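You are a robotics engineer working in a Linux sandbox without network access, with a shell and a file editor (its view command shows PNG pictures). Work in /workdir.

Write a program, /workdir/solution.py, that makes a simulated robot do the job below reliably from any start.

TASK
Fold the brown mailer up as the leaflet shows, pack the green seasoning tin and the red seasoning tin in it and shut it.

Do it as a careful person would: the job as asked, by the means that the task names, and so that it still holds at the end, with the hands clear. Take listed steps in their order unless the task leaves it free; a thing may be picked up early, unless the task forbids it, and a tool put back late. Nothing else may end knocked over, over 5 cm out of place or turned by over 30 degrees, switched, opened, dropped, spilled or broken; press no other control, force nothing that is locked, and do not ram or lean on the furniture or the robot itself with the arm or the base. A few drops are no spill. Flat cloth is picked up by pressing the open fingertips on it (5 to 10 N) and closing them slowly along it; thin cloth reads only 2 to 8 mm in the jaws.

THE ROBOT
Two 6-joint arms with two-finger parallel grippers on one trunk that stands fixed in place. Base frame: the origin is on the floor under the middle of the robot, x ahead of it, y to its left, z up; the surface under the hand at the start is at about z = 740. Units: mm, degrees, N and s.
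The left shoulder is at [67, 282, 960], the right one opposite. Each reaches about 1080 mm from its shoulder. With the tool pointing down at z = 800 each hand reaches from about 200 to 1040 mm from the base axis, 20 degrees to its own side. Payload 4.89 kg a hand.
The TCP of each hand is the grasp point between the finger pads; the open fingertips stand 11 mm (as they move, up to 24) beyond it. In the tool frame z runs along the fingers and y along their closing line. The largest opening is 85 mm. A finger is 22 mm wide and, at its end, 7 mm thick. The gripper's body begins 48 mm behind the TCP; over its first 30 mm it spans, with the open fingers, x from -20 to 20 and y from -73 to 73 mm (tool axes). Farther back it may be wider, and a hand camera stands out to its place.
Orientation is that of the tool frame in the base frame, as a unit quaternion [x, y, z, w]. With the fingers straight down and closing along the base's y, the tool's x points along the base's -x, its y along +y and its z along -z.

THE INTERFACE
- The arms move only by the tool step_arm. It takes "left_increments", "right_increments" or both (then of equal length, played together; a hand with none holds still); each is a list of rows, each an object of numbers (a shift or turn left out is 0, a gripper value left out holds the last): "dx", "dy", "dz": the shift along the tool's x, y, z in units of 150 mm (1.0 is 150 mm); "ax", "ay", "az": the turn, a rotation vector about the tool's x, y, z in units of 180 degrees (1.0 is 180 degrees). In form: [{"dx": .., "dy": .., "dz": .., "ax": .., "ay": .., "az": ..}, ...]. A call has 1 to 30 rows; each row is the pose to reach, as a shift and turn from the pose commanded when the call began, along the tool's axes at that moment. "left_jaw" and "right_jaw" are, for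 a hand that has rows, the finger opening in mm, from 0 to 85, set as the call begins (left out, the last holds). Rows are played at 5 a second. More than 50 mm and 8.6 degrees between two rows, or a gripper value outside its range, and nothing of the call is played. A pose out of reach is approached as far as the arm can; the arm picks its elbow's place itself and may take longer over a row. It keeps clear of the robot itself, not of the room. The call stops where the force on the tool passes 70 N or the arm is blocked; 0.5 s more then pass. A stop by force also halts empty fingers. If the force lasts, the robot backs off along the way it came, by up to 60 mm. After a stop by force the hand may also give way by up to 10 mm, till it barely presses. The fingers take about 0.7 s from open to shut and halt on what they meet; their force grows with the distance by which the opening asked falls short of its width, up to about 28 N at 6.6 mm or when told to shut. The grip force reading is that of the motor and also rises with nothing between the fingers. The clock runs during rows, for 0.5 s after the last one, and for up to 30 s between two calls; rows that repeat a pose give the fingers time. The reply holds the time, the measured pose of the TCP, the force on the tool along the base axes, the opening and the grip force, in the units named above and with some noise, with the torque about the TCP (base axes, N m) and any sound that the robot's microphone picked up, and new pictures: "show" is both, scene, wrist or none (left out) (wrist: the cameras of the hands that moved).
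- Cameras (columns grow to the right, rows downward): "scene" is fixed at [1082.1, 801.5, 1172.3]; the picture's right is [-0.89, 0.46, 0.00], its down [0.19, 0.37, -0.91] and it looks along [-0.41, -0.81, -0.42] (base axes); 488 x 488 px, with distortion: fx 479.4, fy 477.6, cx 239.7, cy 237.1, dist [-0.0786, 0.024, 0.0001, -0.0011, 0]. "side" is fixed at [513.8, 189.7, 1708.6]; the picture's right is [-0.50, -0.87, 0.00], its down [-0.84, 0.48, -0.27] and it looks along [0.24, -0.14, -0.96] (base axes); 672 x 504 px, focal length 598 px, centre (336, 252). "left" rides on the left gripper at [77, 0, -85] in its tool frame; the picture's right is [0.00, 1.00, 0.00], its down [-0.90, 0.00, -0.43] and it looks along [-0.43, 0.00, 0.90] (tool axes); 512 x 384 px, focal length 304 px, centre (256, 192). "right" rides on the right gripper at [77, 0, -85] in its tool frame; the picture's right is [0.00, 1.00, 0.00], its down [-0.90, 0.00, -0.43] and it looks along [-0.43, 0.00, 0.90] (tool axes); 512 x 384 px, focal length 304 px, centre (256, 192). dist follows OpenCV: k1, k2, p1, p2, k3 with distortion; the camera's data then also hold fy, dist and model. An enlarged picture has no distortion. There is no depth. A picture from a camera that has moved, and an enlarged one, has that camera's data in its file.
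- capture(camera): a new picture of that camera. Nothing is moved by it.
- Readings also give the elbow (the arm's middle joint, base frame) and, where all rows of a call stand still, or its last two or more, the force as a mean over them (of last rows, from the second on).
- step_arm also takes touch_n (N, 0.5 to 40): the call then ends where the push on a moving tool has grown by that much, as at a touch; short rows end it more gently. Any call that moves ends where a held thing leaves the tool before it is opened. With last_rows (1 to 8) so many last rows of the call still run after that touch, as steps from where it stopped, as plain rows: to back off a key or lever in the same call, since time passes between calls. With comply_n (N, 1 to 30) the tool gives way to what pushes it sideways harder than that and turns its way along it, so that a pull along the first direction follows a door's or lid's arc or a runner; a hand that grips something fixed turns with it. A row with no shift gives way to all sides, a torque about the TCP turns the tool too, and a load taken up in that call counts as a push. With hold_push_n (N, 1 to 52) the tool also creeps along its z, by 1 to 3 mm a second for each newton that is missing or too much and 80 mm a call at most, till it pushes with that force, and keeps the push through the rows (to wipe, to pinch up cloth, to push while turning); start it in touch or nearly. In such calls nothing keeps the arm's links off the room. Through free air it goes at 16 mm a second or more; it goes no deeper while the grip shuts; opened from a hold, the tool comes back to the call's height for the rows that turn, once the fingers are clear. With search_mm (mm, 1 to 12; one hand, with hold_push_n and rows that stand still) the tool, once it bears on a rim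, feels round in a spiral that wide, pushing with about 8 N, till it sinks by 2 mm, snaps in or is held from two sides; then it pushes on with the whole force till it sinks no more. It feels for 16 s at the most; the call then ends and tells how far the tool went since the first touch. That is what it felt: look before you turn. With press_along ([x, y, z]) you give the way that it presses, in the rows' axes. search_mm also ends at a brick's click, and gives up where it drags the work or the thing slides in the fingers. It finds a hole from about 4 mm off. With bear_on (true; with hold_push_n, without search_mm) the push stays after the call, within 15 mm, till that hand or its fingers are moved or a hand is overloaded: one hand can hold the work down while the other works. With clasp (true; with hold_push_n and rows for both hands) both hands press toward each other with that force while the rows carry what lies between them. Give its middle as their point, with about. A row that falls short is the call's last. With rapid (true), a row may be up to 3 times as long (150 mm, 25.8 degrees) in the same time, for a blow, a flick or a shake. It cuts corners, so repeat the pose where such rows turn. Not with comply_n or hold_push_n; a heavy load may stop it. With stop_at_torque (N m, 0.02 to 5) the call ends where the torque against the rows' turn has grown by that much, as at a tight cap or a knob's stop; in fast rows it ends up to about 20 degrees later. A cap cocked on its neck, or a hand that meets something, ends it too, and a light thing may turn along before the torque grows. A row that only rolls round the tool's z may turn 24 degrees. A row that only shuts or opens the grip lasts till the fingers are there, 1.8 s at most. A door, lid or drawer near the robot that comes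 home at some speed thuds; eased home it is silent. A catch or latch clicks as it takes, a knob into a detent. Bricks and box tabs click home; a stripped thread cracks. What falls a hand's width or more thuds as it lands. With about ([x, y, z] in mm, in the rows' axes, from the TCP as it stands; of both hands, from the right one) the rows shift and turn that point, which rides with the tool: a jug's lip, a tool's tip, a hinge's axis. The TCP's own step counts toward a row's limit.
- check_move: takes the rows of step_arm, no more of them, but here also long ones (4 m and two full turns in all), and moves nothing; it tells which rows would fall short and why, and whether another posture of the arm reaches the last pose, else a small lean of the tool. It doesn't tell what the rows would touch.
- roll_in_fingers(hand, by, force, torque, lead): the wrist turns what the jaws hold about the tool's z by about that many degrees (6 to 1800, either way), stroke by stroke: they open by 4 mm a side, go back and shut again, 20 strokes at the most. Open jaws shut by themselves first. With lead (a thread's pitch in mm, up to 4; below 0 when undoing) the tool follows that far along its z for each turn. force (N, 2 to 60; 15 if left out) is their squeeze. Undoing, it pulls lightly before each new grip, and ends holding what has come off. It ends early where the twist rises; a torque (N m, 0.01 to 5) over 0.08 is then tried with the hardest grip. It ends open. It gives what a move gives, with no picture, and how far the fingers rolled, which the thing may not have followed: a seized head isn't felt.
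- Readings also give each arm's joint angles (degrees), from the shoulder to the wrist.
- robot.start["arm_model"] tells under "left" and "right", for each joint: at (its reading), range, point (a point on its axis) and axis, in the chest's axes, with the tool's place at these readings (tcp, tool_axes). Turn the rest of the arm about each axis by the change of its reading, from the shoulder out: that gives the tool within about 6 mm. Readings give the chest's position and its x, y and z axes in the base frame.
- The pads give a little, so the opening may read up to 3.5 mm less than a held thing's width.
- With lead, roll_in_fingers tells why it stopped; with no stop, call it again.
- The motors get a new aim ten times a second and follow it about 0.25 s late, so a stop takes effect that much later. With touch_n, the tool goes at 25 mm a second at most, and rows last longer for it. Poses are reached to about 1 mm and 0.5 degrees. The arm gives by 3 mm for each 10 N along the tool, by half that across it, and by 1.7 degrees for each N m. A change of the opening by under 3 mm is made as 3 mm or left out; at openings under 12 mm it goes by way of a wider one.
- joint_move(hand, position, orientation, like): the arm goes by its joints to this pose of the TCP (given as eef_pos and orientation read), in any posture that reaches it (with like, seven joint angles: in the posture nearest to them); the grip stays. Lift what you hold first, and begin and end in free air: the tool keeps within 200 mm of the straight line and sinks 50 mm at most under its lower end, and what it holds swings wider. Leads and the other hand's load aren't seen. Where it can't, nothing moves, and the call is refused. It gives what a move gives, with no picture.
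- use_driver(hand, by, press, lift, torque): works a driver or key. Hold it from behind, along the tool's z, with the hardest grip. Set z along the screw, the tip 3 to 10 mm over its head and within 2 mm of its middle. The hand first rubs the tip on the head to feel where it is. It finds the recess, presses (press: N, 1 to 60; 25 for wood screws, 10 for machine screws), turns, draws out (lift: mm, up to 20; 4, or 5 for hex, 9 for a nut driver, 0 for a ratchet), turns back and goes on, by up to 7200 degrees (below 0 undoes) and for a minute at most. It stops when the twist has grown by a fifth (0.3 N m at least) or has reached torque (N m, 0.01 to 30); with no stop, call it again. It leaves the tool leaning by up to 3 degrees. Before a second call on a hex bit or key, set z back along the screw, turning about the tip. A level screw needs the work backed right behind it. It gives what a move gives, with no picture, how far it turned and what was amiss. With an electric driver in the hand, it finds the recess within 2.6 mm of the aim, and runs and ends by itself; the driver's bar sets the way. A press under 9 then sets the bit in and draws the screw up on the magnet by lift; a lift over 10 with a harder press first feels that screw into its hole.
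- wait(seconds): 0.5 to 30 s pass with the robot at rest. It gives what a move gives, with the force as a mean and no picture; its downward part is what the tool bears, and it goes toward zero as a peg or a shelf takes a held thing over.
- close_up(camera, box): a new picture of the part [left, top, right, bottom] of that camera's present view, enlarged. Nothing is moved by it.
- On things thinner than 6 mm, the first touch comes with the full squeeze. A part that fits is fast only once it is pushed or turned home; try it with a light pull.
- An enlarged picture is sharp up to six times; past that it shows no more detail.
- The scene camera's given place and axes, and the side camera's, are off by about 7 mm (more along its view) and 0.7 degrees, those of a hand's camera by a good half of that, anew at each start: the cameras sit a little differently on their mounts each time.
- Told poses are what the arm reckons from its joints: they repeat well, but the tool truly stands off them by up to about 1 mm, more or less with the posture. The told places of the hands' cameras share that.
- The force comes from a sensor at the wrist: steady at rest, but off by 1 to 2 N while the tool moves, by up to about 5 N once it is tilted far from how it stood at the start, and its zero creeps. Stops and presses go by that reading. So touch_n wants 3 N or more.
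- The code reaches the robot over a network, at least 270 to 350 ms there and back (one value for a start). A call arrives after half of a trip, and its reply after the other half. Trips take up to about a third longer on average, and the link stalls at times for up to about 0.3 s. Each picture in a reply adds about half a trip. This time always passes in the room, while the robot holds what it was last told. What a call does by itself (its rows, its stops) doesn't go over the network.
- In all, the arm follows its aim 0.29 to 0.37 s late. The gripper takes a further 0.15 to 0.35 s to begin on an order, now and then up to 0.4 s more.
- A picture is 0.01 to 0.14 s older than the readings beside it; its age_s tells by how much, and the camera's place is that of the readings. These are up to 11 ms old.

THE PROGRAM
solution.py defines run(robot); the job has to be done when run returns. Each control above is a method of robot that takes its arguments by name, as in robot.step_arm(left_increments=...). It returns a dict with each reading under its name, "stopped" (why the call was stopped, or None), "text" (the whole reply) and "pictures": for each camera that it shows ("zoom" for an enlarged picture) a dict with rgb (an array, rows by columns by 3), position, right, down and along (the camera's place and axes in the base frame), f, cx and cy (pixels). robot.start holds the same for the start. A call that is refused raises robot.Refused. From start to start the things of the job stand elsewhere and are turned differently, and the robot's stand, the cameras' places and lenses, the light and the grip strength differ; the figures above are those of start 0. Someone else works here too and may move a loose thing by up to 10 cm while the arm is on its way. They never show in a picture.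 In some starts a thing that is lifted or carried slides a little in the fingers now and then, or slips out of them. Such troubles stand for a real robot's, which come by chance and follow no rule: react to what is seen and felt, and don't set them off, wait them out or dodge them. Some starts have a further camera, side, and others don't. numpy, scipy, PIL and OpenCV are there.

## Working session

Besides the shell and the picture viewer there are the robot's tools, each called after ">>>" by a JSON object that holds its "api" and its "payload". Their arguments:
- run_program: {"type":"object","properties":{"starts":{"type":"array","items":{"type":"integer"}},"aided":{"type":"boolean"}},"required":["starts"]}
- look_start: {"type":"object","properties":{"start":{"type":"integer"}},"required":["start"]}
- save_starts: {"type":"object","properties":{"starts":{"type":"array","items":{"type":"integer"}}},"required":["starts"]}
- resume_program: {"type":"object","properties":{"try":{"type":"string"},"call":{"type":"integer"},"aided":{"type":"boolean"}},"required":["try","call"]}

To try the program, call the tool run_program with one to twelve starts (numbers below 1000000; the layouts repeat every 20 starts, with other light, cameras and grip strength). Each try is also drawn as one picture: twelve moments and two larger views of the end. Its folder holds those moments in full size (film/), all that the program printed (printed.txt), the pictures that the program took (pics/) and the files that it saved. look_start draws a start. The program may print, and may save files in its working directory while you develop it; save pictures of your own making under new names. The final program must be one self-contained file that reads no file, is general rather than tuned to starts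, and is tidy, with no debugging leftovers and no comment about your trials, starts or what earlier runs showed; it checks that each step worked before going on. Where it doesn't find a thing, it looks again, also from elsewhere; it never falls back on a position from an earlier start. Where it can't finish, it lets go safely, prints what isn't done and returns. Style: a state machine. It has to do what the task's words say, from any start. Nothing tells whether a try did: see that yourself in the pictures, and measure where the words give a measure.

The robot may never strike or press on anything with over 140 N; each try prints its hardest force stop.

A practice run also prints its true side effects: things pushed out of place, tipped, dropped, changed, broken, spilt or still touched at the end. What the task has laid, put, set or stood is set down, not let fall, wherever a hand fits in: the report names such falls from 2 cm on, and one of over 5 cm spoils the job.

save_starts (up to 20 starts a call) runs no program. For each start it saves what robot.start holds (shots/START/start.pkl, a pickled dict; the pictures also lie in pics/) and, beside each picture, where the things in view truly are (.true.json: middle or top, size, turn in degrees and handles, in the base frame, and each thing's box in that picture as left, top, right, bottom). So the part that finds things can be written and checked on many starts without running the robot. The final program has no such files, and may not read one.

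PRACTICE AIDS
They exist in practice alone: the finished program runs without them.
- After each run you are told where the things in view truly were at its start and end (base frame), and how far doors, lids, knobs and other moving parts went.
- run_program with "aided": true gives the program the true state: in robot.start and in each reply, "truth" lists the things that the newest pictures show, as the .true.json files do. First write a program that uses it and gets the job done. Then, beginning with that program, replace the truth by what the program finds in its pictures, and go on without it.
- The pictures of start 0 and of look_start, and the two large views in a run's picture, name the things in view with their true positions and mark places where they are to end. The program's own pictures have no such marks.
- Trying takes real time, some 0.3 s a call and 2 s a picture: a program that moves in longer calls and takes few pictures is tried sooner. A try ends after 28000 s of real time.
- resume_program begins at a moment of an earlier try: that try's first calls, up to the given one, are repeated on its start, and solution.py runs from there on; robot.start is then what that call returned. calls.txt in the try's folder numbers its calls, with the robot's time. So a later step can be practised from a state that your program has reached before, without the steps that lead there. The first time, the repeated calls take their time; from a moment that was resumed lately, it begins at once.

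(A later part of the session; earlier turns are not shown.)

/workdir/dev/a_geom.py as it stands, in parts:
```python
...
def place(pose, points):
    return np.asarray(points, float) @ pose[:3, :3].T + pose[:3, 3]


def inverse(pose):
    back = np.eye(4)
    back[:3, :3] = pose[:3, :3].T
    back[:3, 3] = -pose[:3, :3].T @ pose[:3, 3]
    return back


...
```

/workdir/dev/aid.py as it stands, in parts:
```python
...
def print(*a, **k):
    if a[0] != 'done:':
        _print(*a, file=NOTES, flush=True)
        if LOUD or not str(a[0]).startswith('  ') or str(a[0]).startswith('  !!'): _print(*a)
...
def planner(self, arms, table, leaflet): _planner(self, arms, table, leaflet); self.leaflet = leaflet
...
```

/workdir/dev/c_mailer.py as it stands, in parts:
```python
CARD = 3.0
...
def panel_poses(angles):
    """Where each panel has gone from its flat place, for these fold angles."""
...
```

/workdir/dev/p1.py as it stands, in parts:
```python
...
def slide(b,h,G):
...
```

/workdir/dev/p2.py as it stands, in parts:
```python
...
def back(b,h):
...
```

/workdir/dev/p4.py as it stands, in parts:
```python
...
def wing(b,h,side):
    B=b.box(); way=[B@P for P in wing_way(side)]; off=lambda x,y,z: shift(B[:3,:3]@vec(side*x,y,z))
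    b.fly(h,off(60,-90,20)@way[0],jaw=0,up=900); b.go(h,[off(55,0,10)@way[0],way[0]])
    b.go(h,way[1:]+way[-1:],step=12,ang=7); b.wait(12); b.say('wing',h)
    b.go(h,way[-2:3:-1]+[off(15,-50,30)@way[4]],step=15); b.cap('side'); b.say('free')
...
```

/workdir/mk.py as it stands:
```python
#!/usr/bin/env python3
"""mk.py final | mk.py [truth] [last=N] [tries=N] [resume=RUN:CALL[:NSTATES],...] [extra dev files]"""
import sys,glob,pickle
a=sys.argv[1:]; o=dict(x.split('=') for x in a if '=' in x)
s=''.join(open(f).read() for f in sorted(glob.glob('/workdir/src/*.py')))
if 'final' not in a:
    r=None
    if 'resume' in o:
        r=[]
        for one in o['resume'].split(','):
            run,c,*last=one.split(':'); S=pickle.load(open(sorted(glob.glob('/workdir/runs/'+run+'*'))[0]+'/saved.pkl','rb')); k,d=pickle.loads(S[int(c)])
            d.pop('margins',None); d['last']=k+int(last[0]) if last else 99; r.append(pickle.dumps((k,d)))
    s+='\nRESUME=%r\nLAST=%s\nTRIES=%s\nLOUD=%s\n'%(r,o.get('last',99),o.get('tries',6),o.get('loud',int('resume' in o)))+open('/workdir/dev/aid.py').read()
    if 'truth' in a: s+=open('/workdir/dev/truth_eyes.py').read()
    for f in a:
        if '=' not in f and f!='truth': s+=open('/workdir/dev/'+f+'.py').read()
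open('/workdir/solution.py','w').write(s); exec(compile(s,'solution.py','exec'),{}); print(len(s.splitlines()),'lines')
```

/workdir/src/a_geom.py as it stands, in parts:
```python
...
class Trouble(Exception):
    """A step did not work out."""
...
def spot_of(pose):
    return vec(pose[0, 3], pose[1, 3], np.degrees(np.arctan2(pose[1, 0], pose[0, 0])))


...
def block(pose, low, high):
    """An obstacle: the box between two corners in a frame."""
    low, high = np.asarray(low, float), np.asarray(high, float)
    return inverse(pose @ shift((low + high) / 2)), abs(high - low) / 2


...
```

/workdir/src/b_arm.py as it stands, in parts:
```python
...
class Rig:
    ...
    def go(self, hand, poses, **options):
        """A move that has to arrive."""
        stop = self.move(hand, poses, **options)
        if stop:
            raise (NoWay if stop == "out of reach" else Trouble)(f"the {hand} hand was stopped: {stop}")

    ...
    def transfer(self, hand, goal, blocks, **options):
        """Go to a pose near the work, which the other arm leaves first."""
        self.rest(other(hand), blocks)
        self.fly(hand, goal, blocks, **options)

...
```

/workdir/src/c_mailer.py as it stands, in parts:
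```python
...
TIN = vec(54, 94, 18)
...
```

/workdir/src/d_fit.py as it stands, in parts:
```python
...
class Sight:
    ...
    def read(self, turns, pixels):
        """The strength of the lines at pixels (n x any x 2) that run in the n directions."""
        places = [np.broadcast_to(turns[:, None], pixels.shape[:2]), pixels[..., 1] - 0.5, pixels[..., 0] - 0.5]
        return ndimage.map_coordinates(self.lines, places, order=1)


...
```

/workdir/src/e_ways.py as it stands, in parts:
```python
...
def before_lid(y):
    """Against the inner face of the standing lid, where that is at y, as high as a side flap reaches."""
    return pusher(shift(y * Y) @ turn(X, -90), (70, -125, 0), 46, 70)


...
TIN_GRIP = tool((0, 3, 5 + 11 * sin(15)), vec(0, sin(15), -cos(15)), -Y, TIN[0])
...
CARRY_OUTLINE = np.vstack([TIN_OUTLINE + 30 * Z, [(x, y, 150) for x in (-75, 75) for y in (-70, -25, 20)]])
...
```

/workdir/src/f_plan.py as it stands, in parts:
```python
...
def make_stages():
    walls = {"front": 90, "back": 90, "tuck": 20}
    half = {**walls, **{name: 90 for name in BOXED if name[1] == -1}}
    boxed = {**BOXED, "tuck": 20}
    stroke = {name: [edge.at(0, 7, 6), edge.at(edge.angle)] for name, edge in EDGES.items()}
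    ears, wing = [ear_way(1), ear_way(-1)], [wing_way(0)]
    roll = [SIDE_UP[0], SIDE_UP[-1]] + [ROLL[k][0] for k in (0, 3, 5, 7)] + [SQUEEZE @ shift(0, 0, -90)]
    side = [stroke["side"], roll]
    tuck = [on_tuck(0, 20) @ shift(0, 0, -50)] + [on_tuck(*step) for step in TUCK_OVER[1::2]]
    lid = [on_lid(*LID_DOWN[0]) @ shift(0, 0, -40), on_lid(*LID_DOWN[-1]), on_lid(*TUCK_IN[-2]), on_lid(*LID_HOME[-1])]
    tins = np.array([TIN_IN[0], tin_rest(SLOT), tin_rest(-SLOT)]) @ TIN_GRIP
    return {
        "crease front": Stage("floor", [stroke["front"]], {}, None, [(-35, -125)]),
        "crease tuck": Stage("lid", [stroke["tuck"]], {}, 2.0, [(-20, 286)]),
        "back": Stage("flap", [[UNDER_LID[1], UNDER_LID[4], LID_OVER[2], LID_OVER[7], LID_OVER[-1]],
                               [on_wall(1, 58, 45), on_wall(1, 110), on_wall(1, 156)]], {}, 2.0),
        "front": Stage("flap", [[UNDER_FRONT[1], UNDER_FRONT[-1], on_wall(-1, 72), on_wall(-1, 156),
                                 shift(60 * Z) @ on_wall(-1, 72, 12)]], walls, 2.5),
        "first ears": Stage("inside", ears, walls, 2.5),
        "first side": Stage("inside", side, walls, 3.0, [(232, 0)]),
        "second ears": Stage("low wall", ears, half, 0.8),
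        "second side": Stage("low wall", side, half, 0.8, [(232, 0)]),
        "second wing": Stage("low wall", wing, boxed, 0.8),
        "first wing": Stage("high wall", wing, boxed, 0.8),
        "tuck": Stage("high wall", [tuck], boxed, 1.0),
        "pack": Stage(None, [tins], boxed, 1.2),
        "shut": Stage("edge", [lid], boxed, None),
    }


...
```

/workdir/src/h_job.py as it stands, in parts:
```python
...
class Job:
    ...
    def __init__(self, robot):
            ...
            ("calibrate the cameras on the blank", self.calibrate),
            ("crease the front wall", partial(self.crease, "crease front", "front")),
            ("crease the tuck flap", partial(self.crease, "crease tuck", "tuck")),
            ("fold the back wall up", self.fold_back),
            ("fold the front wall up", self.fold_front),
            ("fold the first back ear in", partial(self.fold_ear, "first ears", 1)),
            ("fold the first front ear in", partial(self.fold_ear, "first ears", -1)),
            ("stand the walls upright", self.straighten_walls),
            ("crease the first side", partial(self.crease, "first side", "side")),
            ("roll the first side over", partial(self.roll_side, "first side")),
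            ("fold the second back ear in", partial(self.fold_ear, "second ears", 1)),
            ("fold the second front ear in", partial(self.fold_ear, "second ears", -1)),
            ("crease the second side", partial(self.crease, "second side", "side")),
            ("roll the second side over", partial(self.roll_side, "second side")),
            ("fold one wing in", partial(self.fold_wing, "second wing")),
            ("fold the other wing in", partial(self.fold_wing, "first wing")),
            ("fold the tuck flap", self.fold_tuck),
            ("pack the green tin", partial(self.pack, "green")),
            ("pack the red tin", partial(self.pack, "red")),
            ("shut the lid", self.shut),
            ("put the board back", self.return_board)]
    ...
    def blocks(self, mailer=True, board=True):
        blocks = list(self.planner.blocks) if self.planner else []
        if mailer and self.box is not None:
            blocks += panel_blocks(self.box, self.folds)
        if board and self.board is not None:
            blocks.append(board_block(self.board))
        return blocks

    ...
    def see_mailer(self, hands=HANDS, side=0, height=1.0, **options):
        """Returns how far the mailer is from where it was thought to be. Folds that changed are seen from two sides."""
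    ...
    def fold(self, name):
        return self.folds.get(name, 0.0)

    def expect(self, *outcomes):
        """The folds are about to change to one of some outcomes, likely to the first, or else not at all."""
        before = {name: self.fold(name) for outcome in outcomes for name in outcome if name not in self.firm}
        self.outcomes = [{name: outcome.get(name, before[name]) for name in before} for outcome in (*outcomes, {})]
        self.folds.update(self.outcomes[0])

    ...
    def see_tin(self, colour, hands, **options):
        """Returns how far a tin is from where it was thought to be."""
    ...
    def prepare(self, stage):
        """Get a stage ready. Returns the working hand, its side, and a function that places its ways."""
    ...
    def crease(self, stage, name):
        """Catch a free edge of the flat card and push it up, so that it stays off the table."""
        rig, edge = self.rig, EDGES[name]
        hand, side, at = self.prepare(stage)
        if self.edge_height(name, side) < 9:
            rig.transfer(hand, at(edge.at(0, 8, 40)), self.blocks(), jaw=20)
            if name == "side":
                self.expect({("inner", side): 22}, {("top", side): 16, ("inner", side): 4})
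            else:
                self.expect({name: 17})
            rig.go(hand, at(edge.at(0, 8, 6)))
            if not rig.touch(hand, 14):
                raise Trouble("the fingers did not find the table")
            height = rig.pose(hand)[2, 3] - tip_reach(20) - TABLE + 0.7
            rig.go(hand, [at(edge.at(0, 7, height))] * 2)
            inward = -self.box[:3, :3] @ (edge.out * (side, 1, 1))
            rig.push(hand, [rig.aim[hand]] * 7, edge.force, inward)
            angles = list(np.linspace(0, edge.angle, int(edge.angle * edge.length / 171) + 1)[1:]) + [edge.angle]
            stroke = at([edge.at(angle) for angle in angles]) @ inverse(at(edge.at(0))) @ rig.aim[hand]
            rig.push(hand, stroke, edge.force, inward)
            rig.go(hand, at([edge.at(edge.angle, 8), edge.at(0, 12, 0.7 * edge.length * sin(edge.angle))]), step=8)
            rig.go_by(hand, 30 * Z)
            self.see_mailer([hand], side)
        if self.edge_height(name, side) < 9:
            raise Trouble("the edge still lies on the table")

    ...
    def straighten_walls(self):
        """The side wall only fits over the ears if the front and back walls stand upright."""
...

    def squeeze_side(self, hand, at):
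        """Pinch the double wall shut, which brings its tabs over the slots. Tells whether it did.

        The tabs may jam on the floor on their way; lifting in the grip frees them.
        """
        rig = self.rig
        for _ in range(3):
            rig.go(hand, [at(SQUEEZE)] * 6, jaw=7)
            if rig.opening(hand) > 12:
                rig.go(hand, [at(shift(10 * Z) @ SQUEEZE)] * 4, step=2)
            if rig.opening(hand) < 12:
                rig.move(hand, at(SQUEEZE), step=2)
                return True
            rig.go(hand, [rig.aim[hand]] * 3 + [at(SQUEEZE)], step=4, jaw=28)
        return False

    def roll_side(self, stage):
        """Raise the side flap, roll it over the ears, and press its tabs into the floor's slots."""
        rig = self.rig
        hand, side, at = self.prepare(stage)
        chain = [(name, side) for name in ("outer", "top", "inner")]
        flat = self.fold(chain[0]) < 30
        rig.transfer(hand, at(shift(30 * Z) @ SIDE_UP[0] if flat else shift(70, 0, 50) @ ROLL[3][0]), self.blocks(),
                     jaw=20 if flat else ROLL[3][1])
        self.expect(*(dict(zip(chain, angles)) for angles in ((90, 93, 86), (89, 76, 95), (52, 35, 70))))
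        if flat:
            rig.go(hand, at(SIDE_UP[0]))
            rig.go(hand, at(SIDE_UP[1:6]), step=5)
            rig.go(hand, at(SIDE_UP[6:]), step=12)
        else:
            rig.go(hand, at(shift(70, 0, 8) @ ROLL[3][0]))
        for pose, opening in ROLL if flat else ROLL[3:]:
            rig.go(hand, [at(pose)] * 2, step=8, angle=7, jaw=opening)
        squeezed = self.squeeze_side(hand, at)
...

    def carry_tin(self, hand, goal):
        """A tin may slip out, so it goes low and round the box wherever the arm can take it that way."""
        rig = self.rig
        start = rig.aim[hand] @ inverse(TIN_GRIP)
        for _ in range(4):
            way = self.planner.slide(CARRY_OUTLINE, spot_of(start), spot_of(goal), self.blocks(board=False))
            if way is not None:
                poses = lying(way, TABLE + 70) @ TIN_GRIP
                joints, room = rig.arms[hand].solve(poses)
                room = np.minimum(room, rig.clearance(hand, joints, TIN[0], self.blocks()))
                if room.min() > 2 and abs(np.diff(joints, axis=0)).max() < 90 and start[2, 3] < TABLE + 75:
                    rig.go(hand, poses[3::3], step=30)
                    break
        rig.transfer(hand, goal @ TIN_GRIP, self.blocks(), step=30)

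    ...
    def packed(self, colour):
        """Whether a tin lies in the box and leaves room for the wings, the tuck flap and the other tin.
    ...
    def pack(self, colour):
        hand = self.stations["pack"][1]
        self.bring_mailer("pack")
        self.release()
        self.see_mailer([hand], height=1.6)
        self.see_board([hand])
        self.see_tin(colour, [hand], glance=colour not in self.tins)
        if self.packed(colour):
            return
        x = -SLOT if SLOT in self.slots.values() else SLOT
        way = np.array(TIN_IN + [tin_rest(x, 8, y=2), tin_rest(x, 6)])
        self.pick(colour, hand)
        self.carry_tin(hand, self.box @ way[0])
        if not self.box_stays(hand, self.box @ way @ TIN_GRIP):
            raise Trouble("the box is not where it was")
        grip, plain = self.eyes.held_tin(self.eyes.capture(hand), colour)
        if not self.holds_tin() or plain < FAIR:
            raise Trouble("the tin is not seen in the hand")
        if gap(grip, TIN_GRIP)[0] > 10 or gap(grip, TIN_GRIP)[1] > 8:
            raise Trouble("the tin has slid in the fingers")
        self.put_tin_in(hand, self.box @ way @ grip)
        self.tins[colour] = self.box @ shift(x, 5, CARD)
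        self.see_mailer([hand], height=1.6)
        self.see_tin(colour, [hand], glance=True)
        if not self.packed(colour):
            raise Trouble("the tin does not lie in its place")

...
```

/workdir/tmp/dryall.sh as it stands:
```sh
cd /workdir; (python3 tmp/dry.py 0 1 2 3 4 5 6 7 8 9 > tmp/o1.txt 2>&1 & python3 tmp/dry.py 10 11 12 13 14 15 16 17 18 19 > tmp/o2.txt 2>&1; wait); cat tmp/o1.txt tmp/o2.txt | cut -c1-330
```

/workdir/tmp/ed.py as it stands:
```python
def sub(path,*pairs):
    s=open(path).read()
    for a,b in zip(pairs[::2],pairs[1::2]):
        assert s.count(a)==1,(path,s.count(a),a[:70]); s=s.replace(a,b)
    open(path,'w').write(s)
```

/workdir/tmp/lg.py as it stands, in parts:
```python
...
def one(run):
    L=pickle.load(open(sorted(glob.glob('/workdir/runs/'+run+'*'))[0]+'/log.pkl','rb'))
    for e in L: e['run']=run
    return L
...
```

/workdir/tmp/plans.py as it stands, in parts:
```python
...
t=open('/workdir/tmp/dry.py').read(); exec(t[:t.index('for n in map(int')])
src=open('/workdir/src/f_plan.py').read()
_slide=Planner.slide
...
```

```bash
cd /workdir; python3 - <<'E'
exec(open('tmp/ed.py').read())
sub('src/h_job.py',
'''            ("crease the first side",''','''            ("lean the lid clear of the first side", partial(self.lean_lid, "first side")),
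            ("crease the first side",''',
'''            ("crease the second side",''','''            ("lean the lid clear of the second side", partial(self.lean_lid, "second side")),
            ("crease the second side",''',
'''    def squeeze_side(self, hand, at):
''','''    def lean_lid(self, stage):
        """A rising side flap has to pass in front of the lid's wing. Once a side is locked, the lid springs back."""
        rig = self.rig
        hand, side, at = self.prepare(stage)
        entry, pushed = before_lid(self.lid_face() - 22), before_lid(74 if self.locked else 58)
        rig.transfer(hand, at(entry), self.blocks(), jaw=0)
        self.expect({"lid": -3} if self.locked else {"back": 88 - self.fold("lid") / 2, "lid": self.fold("lid")})
        rig.go(hand, at([pushed] * 3 + [entry]), step=6)
        self.see_mailer([hand], side)
        if self.lid_face() < 50:
            raise Trouble("the lid still leans over the side flap's way")

    def lid_face(self):
        """Where in y the lid's inner face stands, as high as a side flap reaches."""
        return place(panel_poses(self.folds)["lid"], (0, 177, CARD))[1]

    def squeeze_side(self, hand, at):
''',
'''        hand, side, at = self.prepare(stage)
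        chain = [(name, side) for name in ("outer", "top", "inner")]
''','''        if self.fold("back") < 80:
            self.straighten_walls()
        hand, side, at = self.prepare(stage)
        chain = [(name, side) for name in ("outer", "top", "inner")]
''',
'''        self.expect(*(dict(zip(chain, angles)) for angles in ((90, 93, 86), (89, 76, 95), (52, 35, 70))))
''','''        outcomes = (90, 93, 86, 88), (89, 76, 95, 88), (52, 35, 70, 88), (52, 35, 70, 73)
        self.expect(*(dict(zip(chain + ["back"], angles)) for angles in outcomes))
''')
sub('src/f_plan.py','''    side = [stroke["side"], roll]
''','''    side = [[before_lid(25), before_lid(74)], stroke["side"], roll]
''')
E
python3 - <<'E'
exec(open('/workdir/tmp/lg.py').read())
for r in ('085_start21','085_start55','085_start32'):
    L=one(r); last=None; o=[]
    for e in L:
        t={x['name']:x for x in e['truth'] or []}
        if 'brown mailer back wall' in t and 'brown mailer lid' in t:
            v=(round(t['brown mailer back wall']['now']),round(t['brown mailer lid']['now']))
            if v!=last: o.append('%d:%s'%(e['call'],v)); last=v
    print(r,' '.join(o))
E
grep "heard\|li=" runs/085_start55/notes.txt | cut -c1-120; sed -n 1,181p src/d_eyes.py | sed -n 128,181p
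```

```text
085_start21 19:(0, 0) 181:(89, 1) 209:(88, 1) 217:(81, 1) 220:(75, 3) 223:(79, 2) 233:(79, 1) 253:(74, 1) 281:(90, 1) 319:(89, 1) 426:(89, -1) 443:(89, 0) 455:(89, -1) 474:(89, 0) 492:(90, 0) 506:(90, -19) 610:(91, 91)
085_start55 19:(0, 0) 156:(89, 4) 174:(88, 4) 201:(75, 4) 228:(89, 4) 327:(89, 2) 417:(90, 2) 430:(89, 2) 449:(90, 3) 461:(90, -19) 477:(90, -18) 569:(91, 90)
085_start32 17:(0, 0) 201:(89, 0) 232:(88, 0) 246:(75, 0) 275:(89, 0) 428:(90, -1) 456:(89, -1) 486:(90, -19) 598:(91, 91)
    156 mailer q1.37 ba=89(89) li=2(4) tu=23(20) be-=-14() be+=-14(-13)
    160 mailer2 q1.34 ba=89(89) li=3(4) tu=21(20) be-=-14(-13) be+=-14(-13)
  #160 865s 484,222,-69 tu=21 ba=89 li=3 be+=-14 be-=-14
    265 ['heard: click, click']
    383 ['heard: click, click']
    402 mailer q1.27 li=0(2) w-=102()
    404 mailer2 q1.30 li=0(2) w-=100()
    430 mailer q1.30 li=0(2) w+=98(98)
    432 mailer2 q1.35 li=0(2) w+=98(98)
    461 mailer q1.21 li=-19(-19) tu=70(69)
    464 mailer2 q1.30 li=-19(-19) tu=70(69)
  #464 3128s 624,98,-76 tu=70 li=-19
    569 mailer q1.46 li=93(90) tu=106(89)
    571 mailer2 q1.50 li=92(90) tu=108(89)
  #571 3582s 620,97,-76 tu=108 li=92
    def feature(colours, seen=None):
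        red, green, blue = colours[..., 0], colours[..., 1], colours[..., 2]
        redness = red - green - 0.45 * abs(green - blue) - 0.2
        amount = redness if colour == "red" else green - np.maximum(red, blue)
        return np.clip(amount / 0.25, 0, 1) * (colours.max(-1) > np.log(24))
    return feature


def rim(stencil, cells):
    """The band just inside a stencil's edge and the one just outside, each with a sum of one."""
    inside = (ndimage.distance_transform_edt(stencil) <= cells) & (stencil > 0)
    outside = (ndimage.distance_transform_edt(1 - stencil) <= cells) & (stencil == 0)
    return inside / inside.sum(), outside / outside.sum()


def seek_table(chart):
    stencil = chart.mask([[(0, 0), (-2000, 0), (-2000, TABLE_DEPTH), (0, TABLE_DEPTH)]], 960)
    near = np.hypot(*np.mgrid[:len(stencil), :len(stencil)] - len(stencil) // 2) < len(stencil) // 2
    inside, outside = rim(stencil, 50 / chart.cell)
    surely = np.min([np.where(seen, brown(colours), 2) for colours, seen in chart.layers], axis=0)
    terms = [(np.where(surely > 1, 0, surely).astype(np.float32), (inside - outside) * near)]
    return chart.seek(terms, np.arange(-156, -23, 6))


def seek_blank(chart):
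    stencil = chart.mask([panel[3] for panel in PANELS.values()], 320)
    inside, outside = rim(stencil, 22 / chart.cell)
    terms = [(chart.mean(paler), inside - outside), (np.minimum(chart.mean(brown), 0), stencil / stencil.sum())]
    return chart.seek(terms, np.arange(0, 360, 5), inset=60)


def seek_board(chart):
    stencil = chart.mask([rounded(*BOARD[:2], 15)], 150)
    inside, outside = rim(stencil, 12 / chart.cell)
    terms = [(chart.mean(brown), outside - inside)]
    return chart.seek(terms, np.arange(0, 180, 6))


def seek_tin(chart, colour):
    inside, outside = rim(chart.mask([rounded(*TIN[:2], 12)], 80), 7 / chart.cell)
    return chart.seek([(chart.mean(tinted(colour)), inside - 0.7 * outside)], np.arange(0, 180, 6))


def seek_leaflet(chart, table):
    """The leaflet is where no picture shows the table top, with bare wood before and beside it."""
    top, known = False, False
    for colours, seen in chart.layers:
        parts, _ = ndimage.label(seen & (brown(colours) > 0))
        top = top | ((parts > 0) & (np.bincount(parts.ravel())[parts] * chart.cell ** 2 > 20000))
        known = known | seen
    foot = chart.mask([[(-205, 3), (205, 3), (205, 60), (-205, 60)]], 280)
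    around = chart.mask([mirrored([(250, -40), (250, 30), (215, 30), (215, -3)])], 280)
    terms = [(((2.0 * top - 1) * known).astype(np.float32), around / around.sum() - foot / foot.sum())]
    return chart.seek(terms, spot_of(table)[2] + np.arange(-44, 45, 4), inset=150)
```

```bash
cd /workdir && python3 - <<'E'
exec(open('tmp/ed.py').read())
sub('src/h_job.py',
'''    def carry_tin(self, hand, goal):
        """A tin may slip out, so it goes low and round the box wherever the arm can take it that way."""
        rig = self.rig
        start = rig.aim[hand] @ inverse(TIN_GRIP)
        for _ in range(4):
            way = self.planner.slide(CARRY_OUTLINE, spot_of(start), spot_of(goal), self.blocks(board=False))
''','''    def carry_tin(self, goal):
        """A tin may slip out, so it goes low, round the box and the other tin, where the arm can take it that way."""
        (colour, hand), rig = self.carried, self.rig
        start = rig.aim[hand] @ inverse(TIN_GRIP)
        tins = [block(tin, (*-TIN[:2] / 2, 0), (*TIN[:2] / 2, 40)) for name, tin in self.tins.items() if name != colour]
        for _ in range(4):
            way = self.planner.slide(CARRY_OUTLINE, spot_of(start), spot_of(goal), self.blocks(board=False) + tins)
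''',
'''        self.carry_tin(hand, self.box @ way[0])
''','''        self.carry_tin(self.box @ way[0])
''',
'''        self.see_tin(colour, [hand], glance=colour not in self.tins)
        if self.packed(colour):
''','''        for name in ("red", "green"):
            if name not in self.slots:
                self.see_tin(name, [hand], glance=name not in self.tins)
        if self.packed(colour):
''')
E
awk 'length>120' src/*.py; python3 tmp/unused.py | head -6; ./mk.py && (OMP_NUM_THREADS=1 timeout 575 bash tmp/dryall.sh)
```

```text
arg brown seen
arg feature seen
arg parts joints
arg edges parts
[] []
27 'ut coming too near something."""\n\n\n# ---------------------------------------------------------------- geometry'
2481 lines
```

```bash
cd /workdir && pgrep -fa dry.py; cat tmp/o1.txt tmp/o2.txt | cut -c1-300; nproc; uptime
```

```text
0 81s calls 502 m31 spots 3 []
1 64s calls 501 m22 spots 5 []
2 77s calls 502 m30 spots 3 []
3 55s calls 523 m23 spots 5 []
4 79s calls 491 m27 spots 3 []
5 97s calls 499 m22 spots 2 []
6 56s calls 515 m23 spots 4 ["right reach -8 ['run', 'fold_tuck']"]
10 88s calls 506 m28 spots 3 []
11 71s calls 513 m33 spots 4 []
12 70s calls 511 m33 spots 4 []
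13 78s calls 499 m23 spots 3 []
14 56s calls 509 m31 spots 4 []
15 77s calls 499 m17 spots 3 []
16 65s calls 499 m12 spots 3 []
2
 22:50:02 up  1:40,  0 users,  load average: 1.85, 1.72, 0.95
```

```bash
cd /workdir && export OMP_NUM_THREADS=1; (python3 tmp/dry.py 7 8 9 > tmp/o1.txt 2>&1 & python3 tmp/dry.py 17 18 19 > tmp/o2.txt 2>&1; wait); cat tmp/o1.txt tmp/o2.txt | cut -c1-300; cat tmp/dpack.py; ls tmp/plan_*.pkl | wc -l
```

```text
7 63s calls 523 m28 spots 4 []
8 81s calls 483 m32 spots 2 []
9 52s calls 512 m24 spots 4 []
17 68s calls 509 m32 spots 4 []
18 74s calls 509 m33 spots 3 []
19 88s calls 509 m26 spots 3 []
"""pack-only dry run with cached plans; tells where the carried tin goes"""
t=open('/workdir/tmp/dry.py').read(); exec(t[:t.index('for n in map(int')])
PATH=[]; _s=Fake.step_arm
def step(s,**a):
    h='left' if 'left_increments' in a else 'right'
    if len(s.job.rig.load[h])>1 and 'carry_tin' in [f.name for f in traceback.extract_stack()]:
        for r in a[h+'_increments']:
            T=shift(r['dx']*150,r['dy']*150,r['dz']*150); T[:3,:3]=Rotation.from_rotvec(vec(r['ax'],r['ay'],r['az'])*np.pi).as_matrix(); PATH.append(s.cmd[h]@T@inverse(TIN_GRIP))
    return _s(s,**a)
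Fake.step_arm=step
for n in map(int,sys.argv[1:]):
    robot=Fake(n); job=robot.job=Job(robot); fake_eyes(n,job,robot); f='/workdir/tmp/plan_%d.pkl'%n; _plan=Planner.plan
    if os.path.exists(f): Planner.plan=lambda *a:pickle.load(open(f,'rb'))
    t1=time.time(); job.survey(); t1=time.time()-t1; Planner.plan=_plan; pickle.dump((job.parking,job.stations),open(f,'wb'))
    job.board=job.parking; job.box=lying(job.stations['pack'][0]); job.folds={**SHUT,'lid':-19,'tuck':69,('wing',1):98,('wing',-1):98}; job.locked=[1,-1]; out=[]
    for c in ('green','red'):
        PATH.clear(); t0=time.time()
        try: job.pack(c)
        except Trouble as e: out.append(str(e)); continue
        P=np.array(PATH); p=P[:,:3,3]; q=place(inverse(job.box),p); over=(abs(q[:,0])<115)&(q[:,1]>-75)&(q[:,1]<115); tilt=np.degrees(np.arccos(np.clip(P[:,2,2],-1,1))).max()
        out.append('rows %2d over %2d top %3.0f inland %3.0f tilt %2.0f %.0fs |'%(len(p),over[:-3].sum(),p[:,2].max()-TABLE,inland(job.table,p).min(),tilt,time.time()-t0))
    _p('%2d %ds'%(n,t1),*out,'m%d/%d/%d n%d'%(job.stations['pack'][3],job.stations['shut'][3],min(v[3] for v in job.stations.values()),len({tuple(v[0]) for v in job.stations.values()})),'front %.0f'%inland(job.table,place(job.box,[(0,-110,0)]))[0],'board',spot_of(inverse(job.box)@lying(job.board))[:2].round(),robot.notes[:2],flush=True)
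20
```

```bash
cd /workdir && export OMP_NUM_THREADS=1; (python3 tmp/dpack.py 0 1 2 3 4 5 6 7 8 9 > tmp/o1.txt 2>&1 & python3 tmp/dpack.py 10 11 12 13 14 15 16 17 18 19 > tmp/o2.txt 2>&1; wait); cat tmp/o1.txt tmp/o2.txt | cut -c1-104; python3 tmp/smoke.py | tail -3
```

```text
 0 0s rows 26 over  0 top  85 inland 139 tilt  0 1s | rows 26 over  0 top  85 inland  96 tilt  0 1s | m3
 1 0s rows 34 over  0 top  85 inland  74 tilt  0 6s | rows 35 over 11 top 249 inland  90 tilt  1 8s | m2
 2 0s rows 30 over  0 top  85 inland  93 tilt  0 2s | rows 26 over  0 top  85 inland 145 tilt  0 1s | m4
 3 0s rows 34 over  0 top  85 inland  65 tilt  0 2s | rows 34 over  0 top  85 inland  69 tilt  0 1s | m3
 4 0s rows 30 over  0 top  85 inland  85 tilt  0 1s | rows 30 over  0 top  85 inland  83 tilt  0 1s | m3
 5 0s rows 22 over  0 top  85 inland 137 tilt  0 1s | rows 26 over  0 top  85 inland 134 tilt  0 1s | m3
 6 0s rows 26 over  0 top  85 inland  79 tilt  0 1s | rows 26 over  0 top  85 inland 138 tilt  0 0s | m4
 7 0s rows 22 over  0 top  85 inland  79 tilt  0 1s | rows 26 over  0 top  85 inland 151 tilt  0 1s | m3
 8 0s rows 26 over  0 top  85 inland 139 tilt  0 1s | rows 26 over  0 top  85 inland 127 tilt  0 1s | m3
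 9 0s rows 30 over  0 top  85 inland 136 tilt  0 2s | rows 26 over  0 top  85 inland 148 tilt  0 1s | m2
10 0s rows 38 over  0 top  85 inland  69 tilt  0 1s | rows 26 over  0 top  85 inland 147 tilt  0 1s | m4
11 0s rows 26 over  0 top  85 inland  99 tilt  0 1s | rows 26 over  0 top  85 inland 110 tilt  0 1s | m6
12 0s rows 18 over  0 top  85 inland 220 tilt  0 1s | rows 22 over  0 top  85 inland 133 tilt  0 1s | m4
13 0s rows 34 over  0 top  85 inland 157 tilt  0 4s | rows 26 over  0 top  85 inland 168 tilt  0 2s | m7
14 0s rows 26 over  0 top  85 inland 157 tilt  0 1s | rows 26 over  0 top  85 inland 100 tilt  0 1s | m6
15 0s rows 22 over  0 top  85 inland 194 tilt  0 1s | rows 22 over  0 top  85 inland 199 tilt  0 1s | m3
16 0s rows 42 over 16 top 307 inland  57 tilt 16 10s | rows 51 over 21 top 342 inland  60 tilt 16 10s | 
17 0s rows 30 over  0 top  85 inland 140 tilt  0 2s | rows 26 over  0 top  85 inland 104 tilt  0 1s | m4
18 0s rows 26 over  0 top  85 inland 126 tilt  0 1s | rows 26 over  0 top  85 inland 129 tilt  0 1s | m4
19 0s rows 38 over  0 top  85 inland  84 tilt  0 2s | rows 30 over  0 top  85 inland  80 tilt  0 1s | m4
  park [ 825.  125. -120.] (400,250,-45)r-54 l-49 l-22 l-54 (575,150,-60)l-32 l-34 (575,150,-90)r+42 (550,275,-90)r+35 r+45 l-52 l-51 (450,125,-90)l+22 r+24
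  #7 49s 430,621,-56 
  #16 49s 430 0
```

```bash
cd /workdir && ./mk.py && cp -r src tmp/src_093
```

```text
2481 lines
```

>>> {"api": "run_program", "payload": {"starts": [100,103,121,122,129,130,132,133,135,138,136,140], "aided": true}}

```text
start 100: the program ran to its end; ended at 2206 s after 678 calls; force stops 0; side effects: none; picture: runs/093_start100/film.png
truly, at the start (base frame, mm): brown mailer middle [785.0, 201.0, 741.0], turned -154.0 degrees; seasoning tin middle [675.0, -125.0, 756.0], turned 93.0 degrees; brown mailer inside top [786.0, 197.0, 743.0], turned -154.0 degrees; seasoning tin middle [576.0, -129.0, 756.0], turned 93.0 degrees; prep board middle [625.0, -127.0, 743.0], turned 93.0 degrees; brown mailer right front ear middle [646.0, 227.0, 741.0], turned to -0.0 degrees (shut 90.0, open 0.0); brown mailer front wall middle [747.0, 277.0, 741.0], turned to 0.0 degrees (shut 90.0, open 0.0); brown mailer right outer wall middle [672.0, 146.0, 741.0], turned to -0.0 degrees (shut 90.0, open 0.0); brown mailer right wall top middle [641.0, 131.0, 741.0], turned to 0.0 degrees (shut 90.0, open 0.0); brown mailer right inner wall middle [610.0, 116.0, 741.0], turned to 0.0 degrees (shut 90.0, open 0.0); mailer leaflet middle [988.0, -164.0, 873.0], turned -129.0 degrees; brown mailer left front ear middle [850.0, 326.0, 741.0], turned to -0.0 degrees (shut 90.0, open 0.0); brown mailer right back ear middle [719.0, 75.0, 741.0], turned to 0.0 degrees (shut 90.0, open 0.0); brown mailer right lid wing middle [764.0, 2.0, 741.0], turned to 0.0 degrees (shut 90.0, open 0.0); brown mailer back wall middle [822.0, 124.0, 741.0], turned to -0.0 degrees (shut 90.0, open 0.0); brown mailer left outer wall middle [897.0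, 255.0, 741.0], turned to -0.0 degrees (shut 90.0, open 0.0)
truly, at the end (base frame, mm): brown mailer middle [724.0, 102.0, 741.0], turned -74.0 degrees; seasoning tin middle [740.0, 65.0, 752.0], turned -164.0 degrees; brown mailer inside top [728.0, 103.0, 743.0], turned -74.0 degrees; seasoning tin middle [720.0, 137.0, 752.0], turned -165.0 degrees
truly, parts that move: brown mailer right front ear turns from 90 (shut) to 0 (open) degrees: -0 at the start, -28.3 to 152.6 on the way, 89.5 at the end; brown mailer front wall turns from 90 (shut) to 0 (open) degrees: 0 at the start, 0 to 148.6 on the way, 89.3 at the end; brown mailer right outer wall turns from 90 (shut) to 0 (open) degrees: -0 at the start, -3.5 to 90.4 on the way, 89.6 at the end; brown mailer right wall top turns from 90 (shut) to 0 (open) degrees: 0 at the start, 0 to 98.2 on the way, 91.9 at the end; brown mailer right inner wall turns from 90 (shut) to 0 (open) degrees: 0 at the start, 0 to 109.4 on the way, 87.5 at the end; brown mailer left front ear turns from 90 (shut) to 0 (open) degrees: -0 at the start, -28.3 to 156.6 on the way, 89.5 at the end; brown mailer right back ear turns from 90 (shut) to 0 (open) degrees: 0 at the start, -26.2 to 153.1 on the way, 89.5 at the end; brown mailer right lid wing turns from 90 (shut) to 0 (open) degrees: 0 at the start, 0 to 166.5 on the way, 96.7 at the end
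  !! 531 stopped in row 4 (right hand): the held thing left the tool; the comma
trouble (pack the green tin): the right hand was stopped: stopped in row 4 (right hand): the held thing left the tool; the commanded pose is now the measured one
  !! 554 stopped in row 20 (right hand): the held thing left the tool; the comm
trouble (pack the green tin): the right hand was stopped: stopped in row 20 (right hand): the held thing left the tool; the commanded pose is now the measured one

start 103: the program ran to its end; ended at 1711 s after 490 calls; force stops 0; side effects: tin board was pushed out of place; gift box right side is still touched; gift box right inner is still touched; picture: runs/093_start103/film.png
truly, at the start (base frame, mm): brown mailer middle [361.0, 694.0, 741.0], turned -97.0 degrees; seasoning tin middle [381.0, 298.0, 756.0], turned 31.0 degrees; brown mailer inside top [365.0, 693.0, 743.0], turned -97.0 degrees; seasoning tin middle [330.0, 384.0, 756.0], turned 31.0 degrees; brown mailer right inner wall middle [337.0, 501.0, 741.0], turned to 0.0 degrees (shut 90.0, open 0.0); brown mailer right wall top middle [341.0, 535.0, 741.0], turned to 0.0 degrees (shut 90.0, open 0.0); brown mailer right outer wall middle [346.0, 570.0, 741.0], turned to -0.0 degrees (shut 90.0, open 0.0); brown mailer right back ear middle [430.0, 571.0, 741.0], turned to 0.0 degrees (shut 90.0, open 0.0); prep board middle [356.0, 341.0, 743.0], turned 31.0 degrees; brown mailer right front ear middle [263.0, 591.0, 741.0], turned to -0.0 degrees (shut 90.0, open 0.0); brown mailer right lid wing middle [516.0, 569.0, 741.0], turned to 0.0 degrees (shut 90.0, open 0.0); brown mailer back wall middle [446.0, 684.0, 741.0], turned to -0.0 degrees (shut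 90.0, open 0.0); brown mailer front wall middle [276.0, 704.0, 741.0], turned to 0.0 degrees (shut 90.0, open 0.0); brown mailer lid middle [529.0, 673.0, 741.0], turned to -0.0 degrees (shut 90.0, open 0.0); brown mailer tuck flap middle [608.0, 664.0, 741.0], turned to -0.0 degrees (shut 90.0, open 0.0); brown mailer left back ear middle [458.0, 797.0, 741.0], turned to 0.0 degrees (shut 90.0, open 0.0)
truly, at the end (base frame, mm): brown mailer middle [597.0, 202.0, 742.0], turned -46.0 degrees; seasoning tin middle [838.0, 160.0, 756.0], turned 31.0 degrees; brown mailer inside top [600.0, 205.0, 743.0], turned -46.0 degrees; seasoning tin middle [786.0, 246.0, 756.0], turned 31.0 degrees; brown mailer right outer wall middle [662.0, 135.0, 773.0], turned to 89.6 degrees (shut 90.0, open 0.0); brown mailer right inner wall middle [658.0, 139.0, 773.0], turned to 87.3 degrees (shut 90.0, open 0.0); brown mailer right front ear middle [638.0, 116.0, 772.0], turned to 89.5 degrees (shut 90.0, open 0.0); brown mailer right wall top middle [660.0, 137.0, 804.0], turned to 93.2 degrees (shut 90.0, open 0.0); brown mailer right lid wing middle [711.0, 165.0, 857.0], turned to 0.3 degrees (shut 90.0, open 0.0); brown mailer front wall middle [558.0, 164.0, 773.0], turned to 89.9 degrees (shut 90.0, open 0.0); brown mailer back wall middle [636.0, 240.0, 773.0], turned to 89.4 degrees (shut 90.0, open 0.0); brown mailer left wall top middle [534.0, 266.0, 804.0], turned to 93.8 degrees (shut 90.0, open 0.0); brown mailer left front ear middle [513.0, 245.0, 772.0], turned to 89.5 degrees (shut 90.0, open 0.0); brown mailer left lid wing middle [567.0, 280.0, 858.0], turned to 102.1 degrees (shut 90.0, open 0.0); brown mailer lid middle [637.0, 241.0, 857.0], turned to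 -1.0 degrees (shut 90.0, open 0.0); brown mailer left outer wall middle [532.0, 269.0, 773.0], turned to 89.6 degrees (shut 90.0, open 0.0)
truly, parts that move: brown mailer right inner wall turns from 90 (shut) to 0 (open) degrees: 0 at the start, 0 to 110.5 on the way, 87.3 at the end; brown mailer right wall top turns from 90 (shut) to 0 (open) degrees: 0 at the start, 0 to 98.6 on the way, 93.2 at the end; brown mailer right outer wall turns from 90 (shut) to 0 (open) degrees: -0 at the start, -1.8 to 90.4 on the way, 89.6 at the end; brown mailer right back ear turns from 90 (shut) to 0 (open) degrees: 0 at the start, -28.4 to 154.6 on the way, 89.5 at the end; brown mailer right front ear turns from 90 (shut) to 0 (open) degrees: -0 at the start, -37.2 to 153.7 on the way, 89.5 at the end; brown mailer right lid wing turns from 90 (shut) to 0 (open) degrees: 0 at the start, 0 to 0.3 on the way, 0.3 at the end; brown mailer back wall turns from 90 (shut) to 0 (open) degrees: -0 at the start, -0 to 148.3 on the way, 89.4 at the end; brown mailer front wall turns from 90 (shut) to 0 (open) degrees: 0 at the start, 0 to 150.6 on the way, 89.9 at the end
trouble (lean the lid clear of the second side): the right hand finds no clear way
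  !! 388 out of reach
trouble (lean the lid clear of the second side): the mailer is not found
trouble (fold the other wing in): the right hand finds no clear way
trouble (fold the other wing in): the right hand finds no clear way
trouble (fold the other wing in): the right hand finds no clear way
trouble (fold the other wing in): the right hand finds no clear way
trouble (fold the other wing in): the right hand finds no clear way
trouble (fold the other wing in): the right hand finds no clear way
trouble (put the board back): the right hand finds no clear way
NOT DONE: fold the other wing in; fold the tuck flap; pack the green tin; pack the red tin; shut the lid; put the board back
NOT DONE: take the hands away: the right hand finds no clear way

start 121: the program ran to its end; ended at 2202 s after 665 calls; force stops 0; side effects: none; picture: runs/093_start121/film.png
truly, at the start (base frame, mm): brown mailer middle [430.0, 621.0, 741.0], turned -57.0 degrees; seasoning tin middle [484.0, 333.0, 756.0], turned -120.0 degrees; brown mailer inside top [433.0, 623.0, 743.0], turned -57.0 degrees; seasoning tin middle [571.0, 284.0, 756.0], turned -120.0 degrees; brown mailer right front ear middle [422.0, 480.0, 741.0], turned to -0.0 degrees (shut 90.0, open 0.0); brown mailer right outer wall middle [498.0, 516.0, 741.0], turned to -0.0 degrees (shut 90.0, open 0.0); brown mailer right wall top middle [517.0, 487.0, 741.0], turned to 0.0 degrees (shut 90.0, open 0.0); brown mailer front wall middle [358.0, 574.0, 741.0], turned to 0.0 degrees (shut 90.0, open 0.0); brown mailer right inner wall middle [536.0, 458.0, 741.0], turned to 0.0 degrees (shut 90.0, open 0.0); prep board middle [527.0, 309.0, 743.0], turned -120.0 degrees; brown mailer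 right back ear middle [562.0, 572.0, 741.0], turned to 0.0 degrees (shut 90.0, open 0.0); brown mailer back wall middle [502.0, 668.0, 741.0], turned to -0.0 degrees (shut 90.0, open 0.0); brown mailer left front ear middle [297.0, 670.0, 741.0], turned to -0.0 degrees (shut 90.0, open 0.0); brown mailer left outer wall middle [361.0, 726.0, 741.0], turned to -0.0 degrees (shut 90.0, open 0.0); brown mailer right lid wing middle [629.0, 626.0, 741.0], turned to 0.0 degrees (shut 90.0, open 0.0)
truly, at the end (base frame, mm): brown mailer middle [449.0, 125.0, 741.0], turned -90.0 degrees; seasoning tin middle [452.0, 87.0, 752.0], turned 180.0 degrees; seasoning tin middle [451.0, 161.0, 752.0], turned 0.0 degrees
truly, parts that move: brown mailer right front ear turns from 90 (shut) to 0 (open) degrees: -0 at the start, -38.1 to 160.7 on the way, 89.5 at the end; brown mailer right outer wall turns from 90 (shut) to 0 (open) degrees: -0 at the start, -3.5 to 90.5 on the way, 89.6 at the end; brown mailer right wall top turns from 90 (shut) to 0 (open) degrees: 0 at the start, 0 to 94.9 on the way, 92.9 at the end; brown mailer front wall turns from 90 (shut) to 0 (open) degrees: 0 at the start, 0 to 150.8 on the way, 89.3 at the end; brown mailer right inner wall turns from 90 (shut) to 0 (open) degrees: 0 at the start, 0 to 109.9 on the way, 86.4 at the end; brown mailer right back ear turns from 90 (shut) to 0 (open) degrees: 0 at the start, -28 to 165 on the way, 89.5 at the end; brown mailer back wall turns from 90 (shut) to 0 (open) degrees: -0 at the start, -0 to 148.2 on the way, 91.1 at the end; brown mailer left front ear turns from 90 (shut) to 0 (open) degrees: -0 at the start, -38.1 to 150 on the way, 89.5 at the end
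  !! 573 stopped in row 27 (left hand): the held thing left the tool; the comma
trouble (pack the red tin): the left hand was stopped: stopped in row 27 (left hand): the held thing left the tool; the commanded pose is now the measured one

start 122: the program ran to its end; ended at 2262 s after 685 calls; force stops 0; side effects: none; picture: runs/093_start122/film.png
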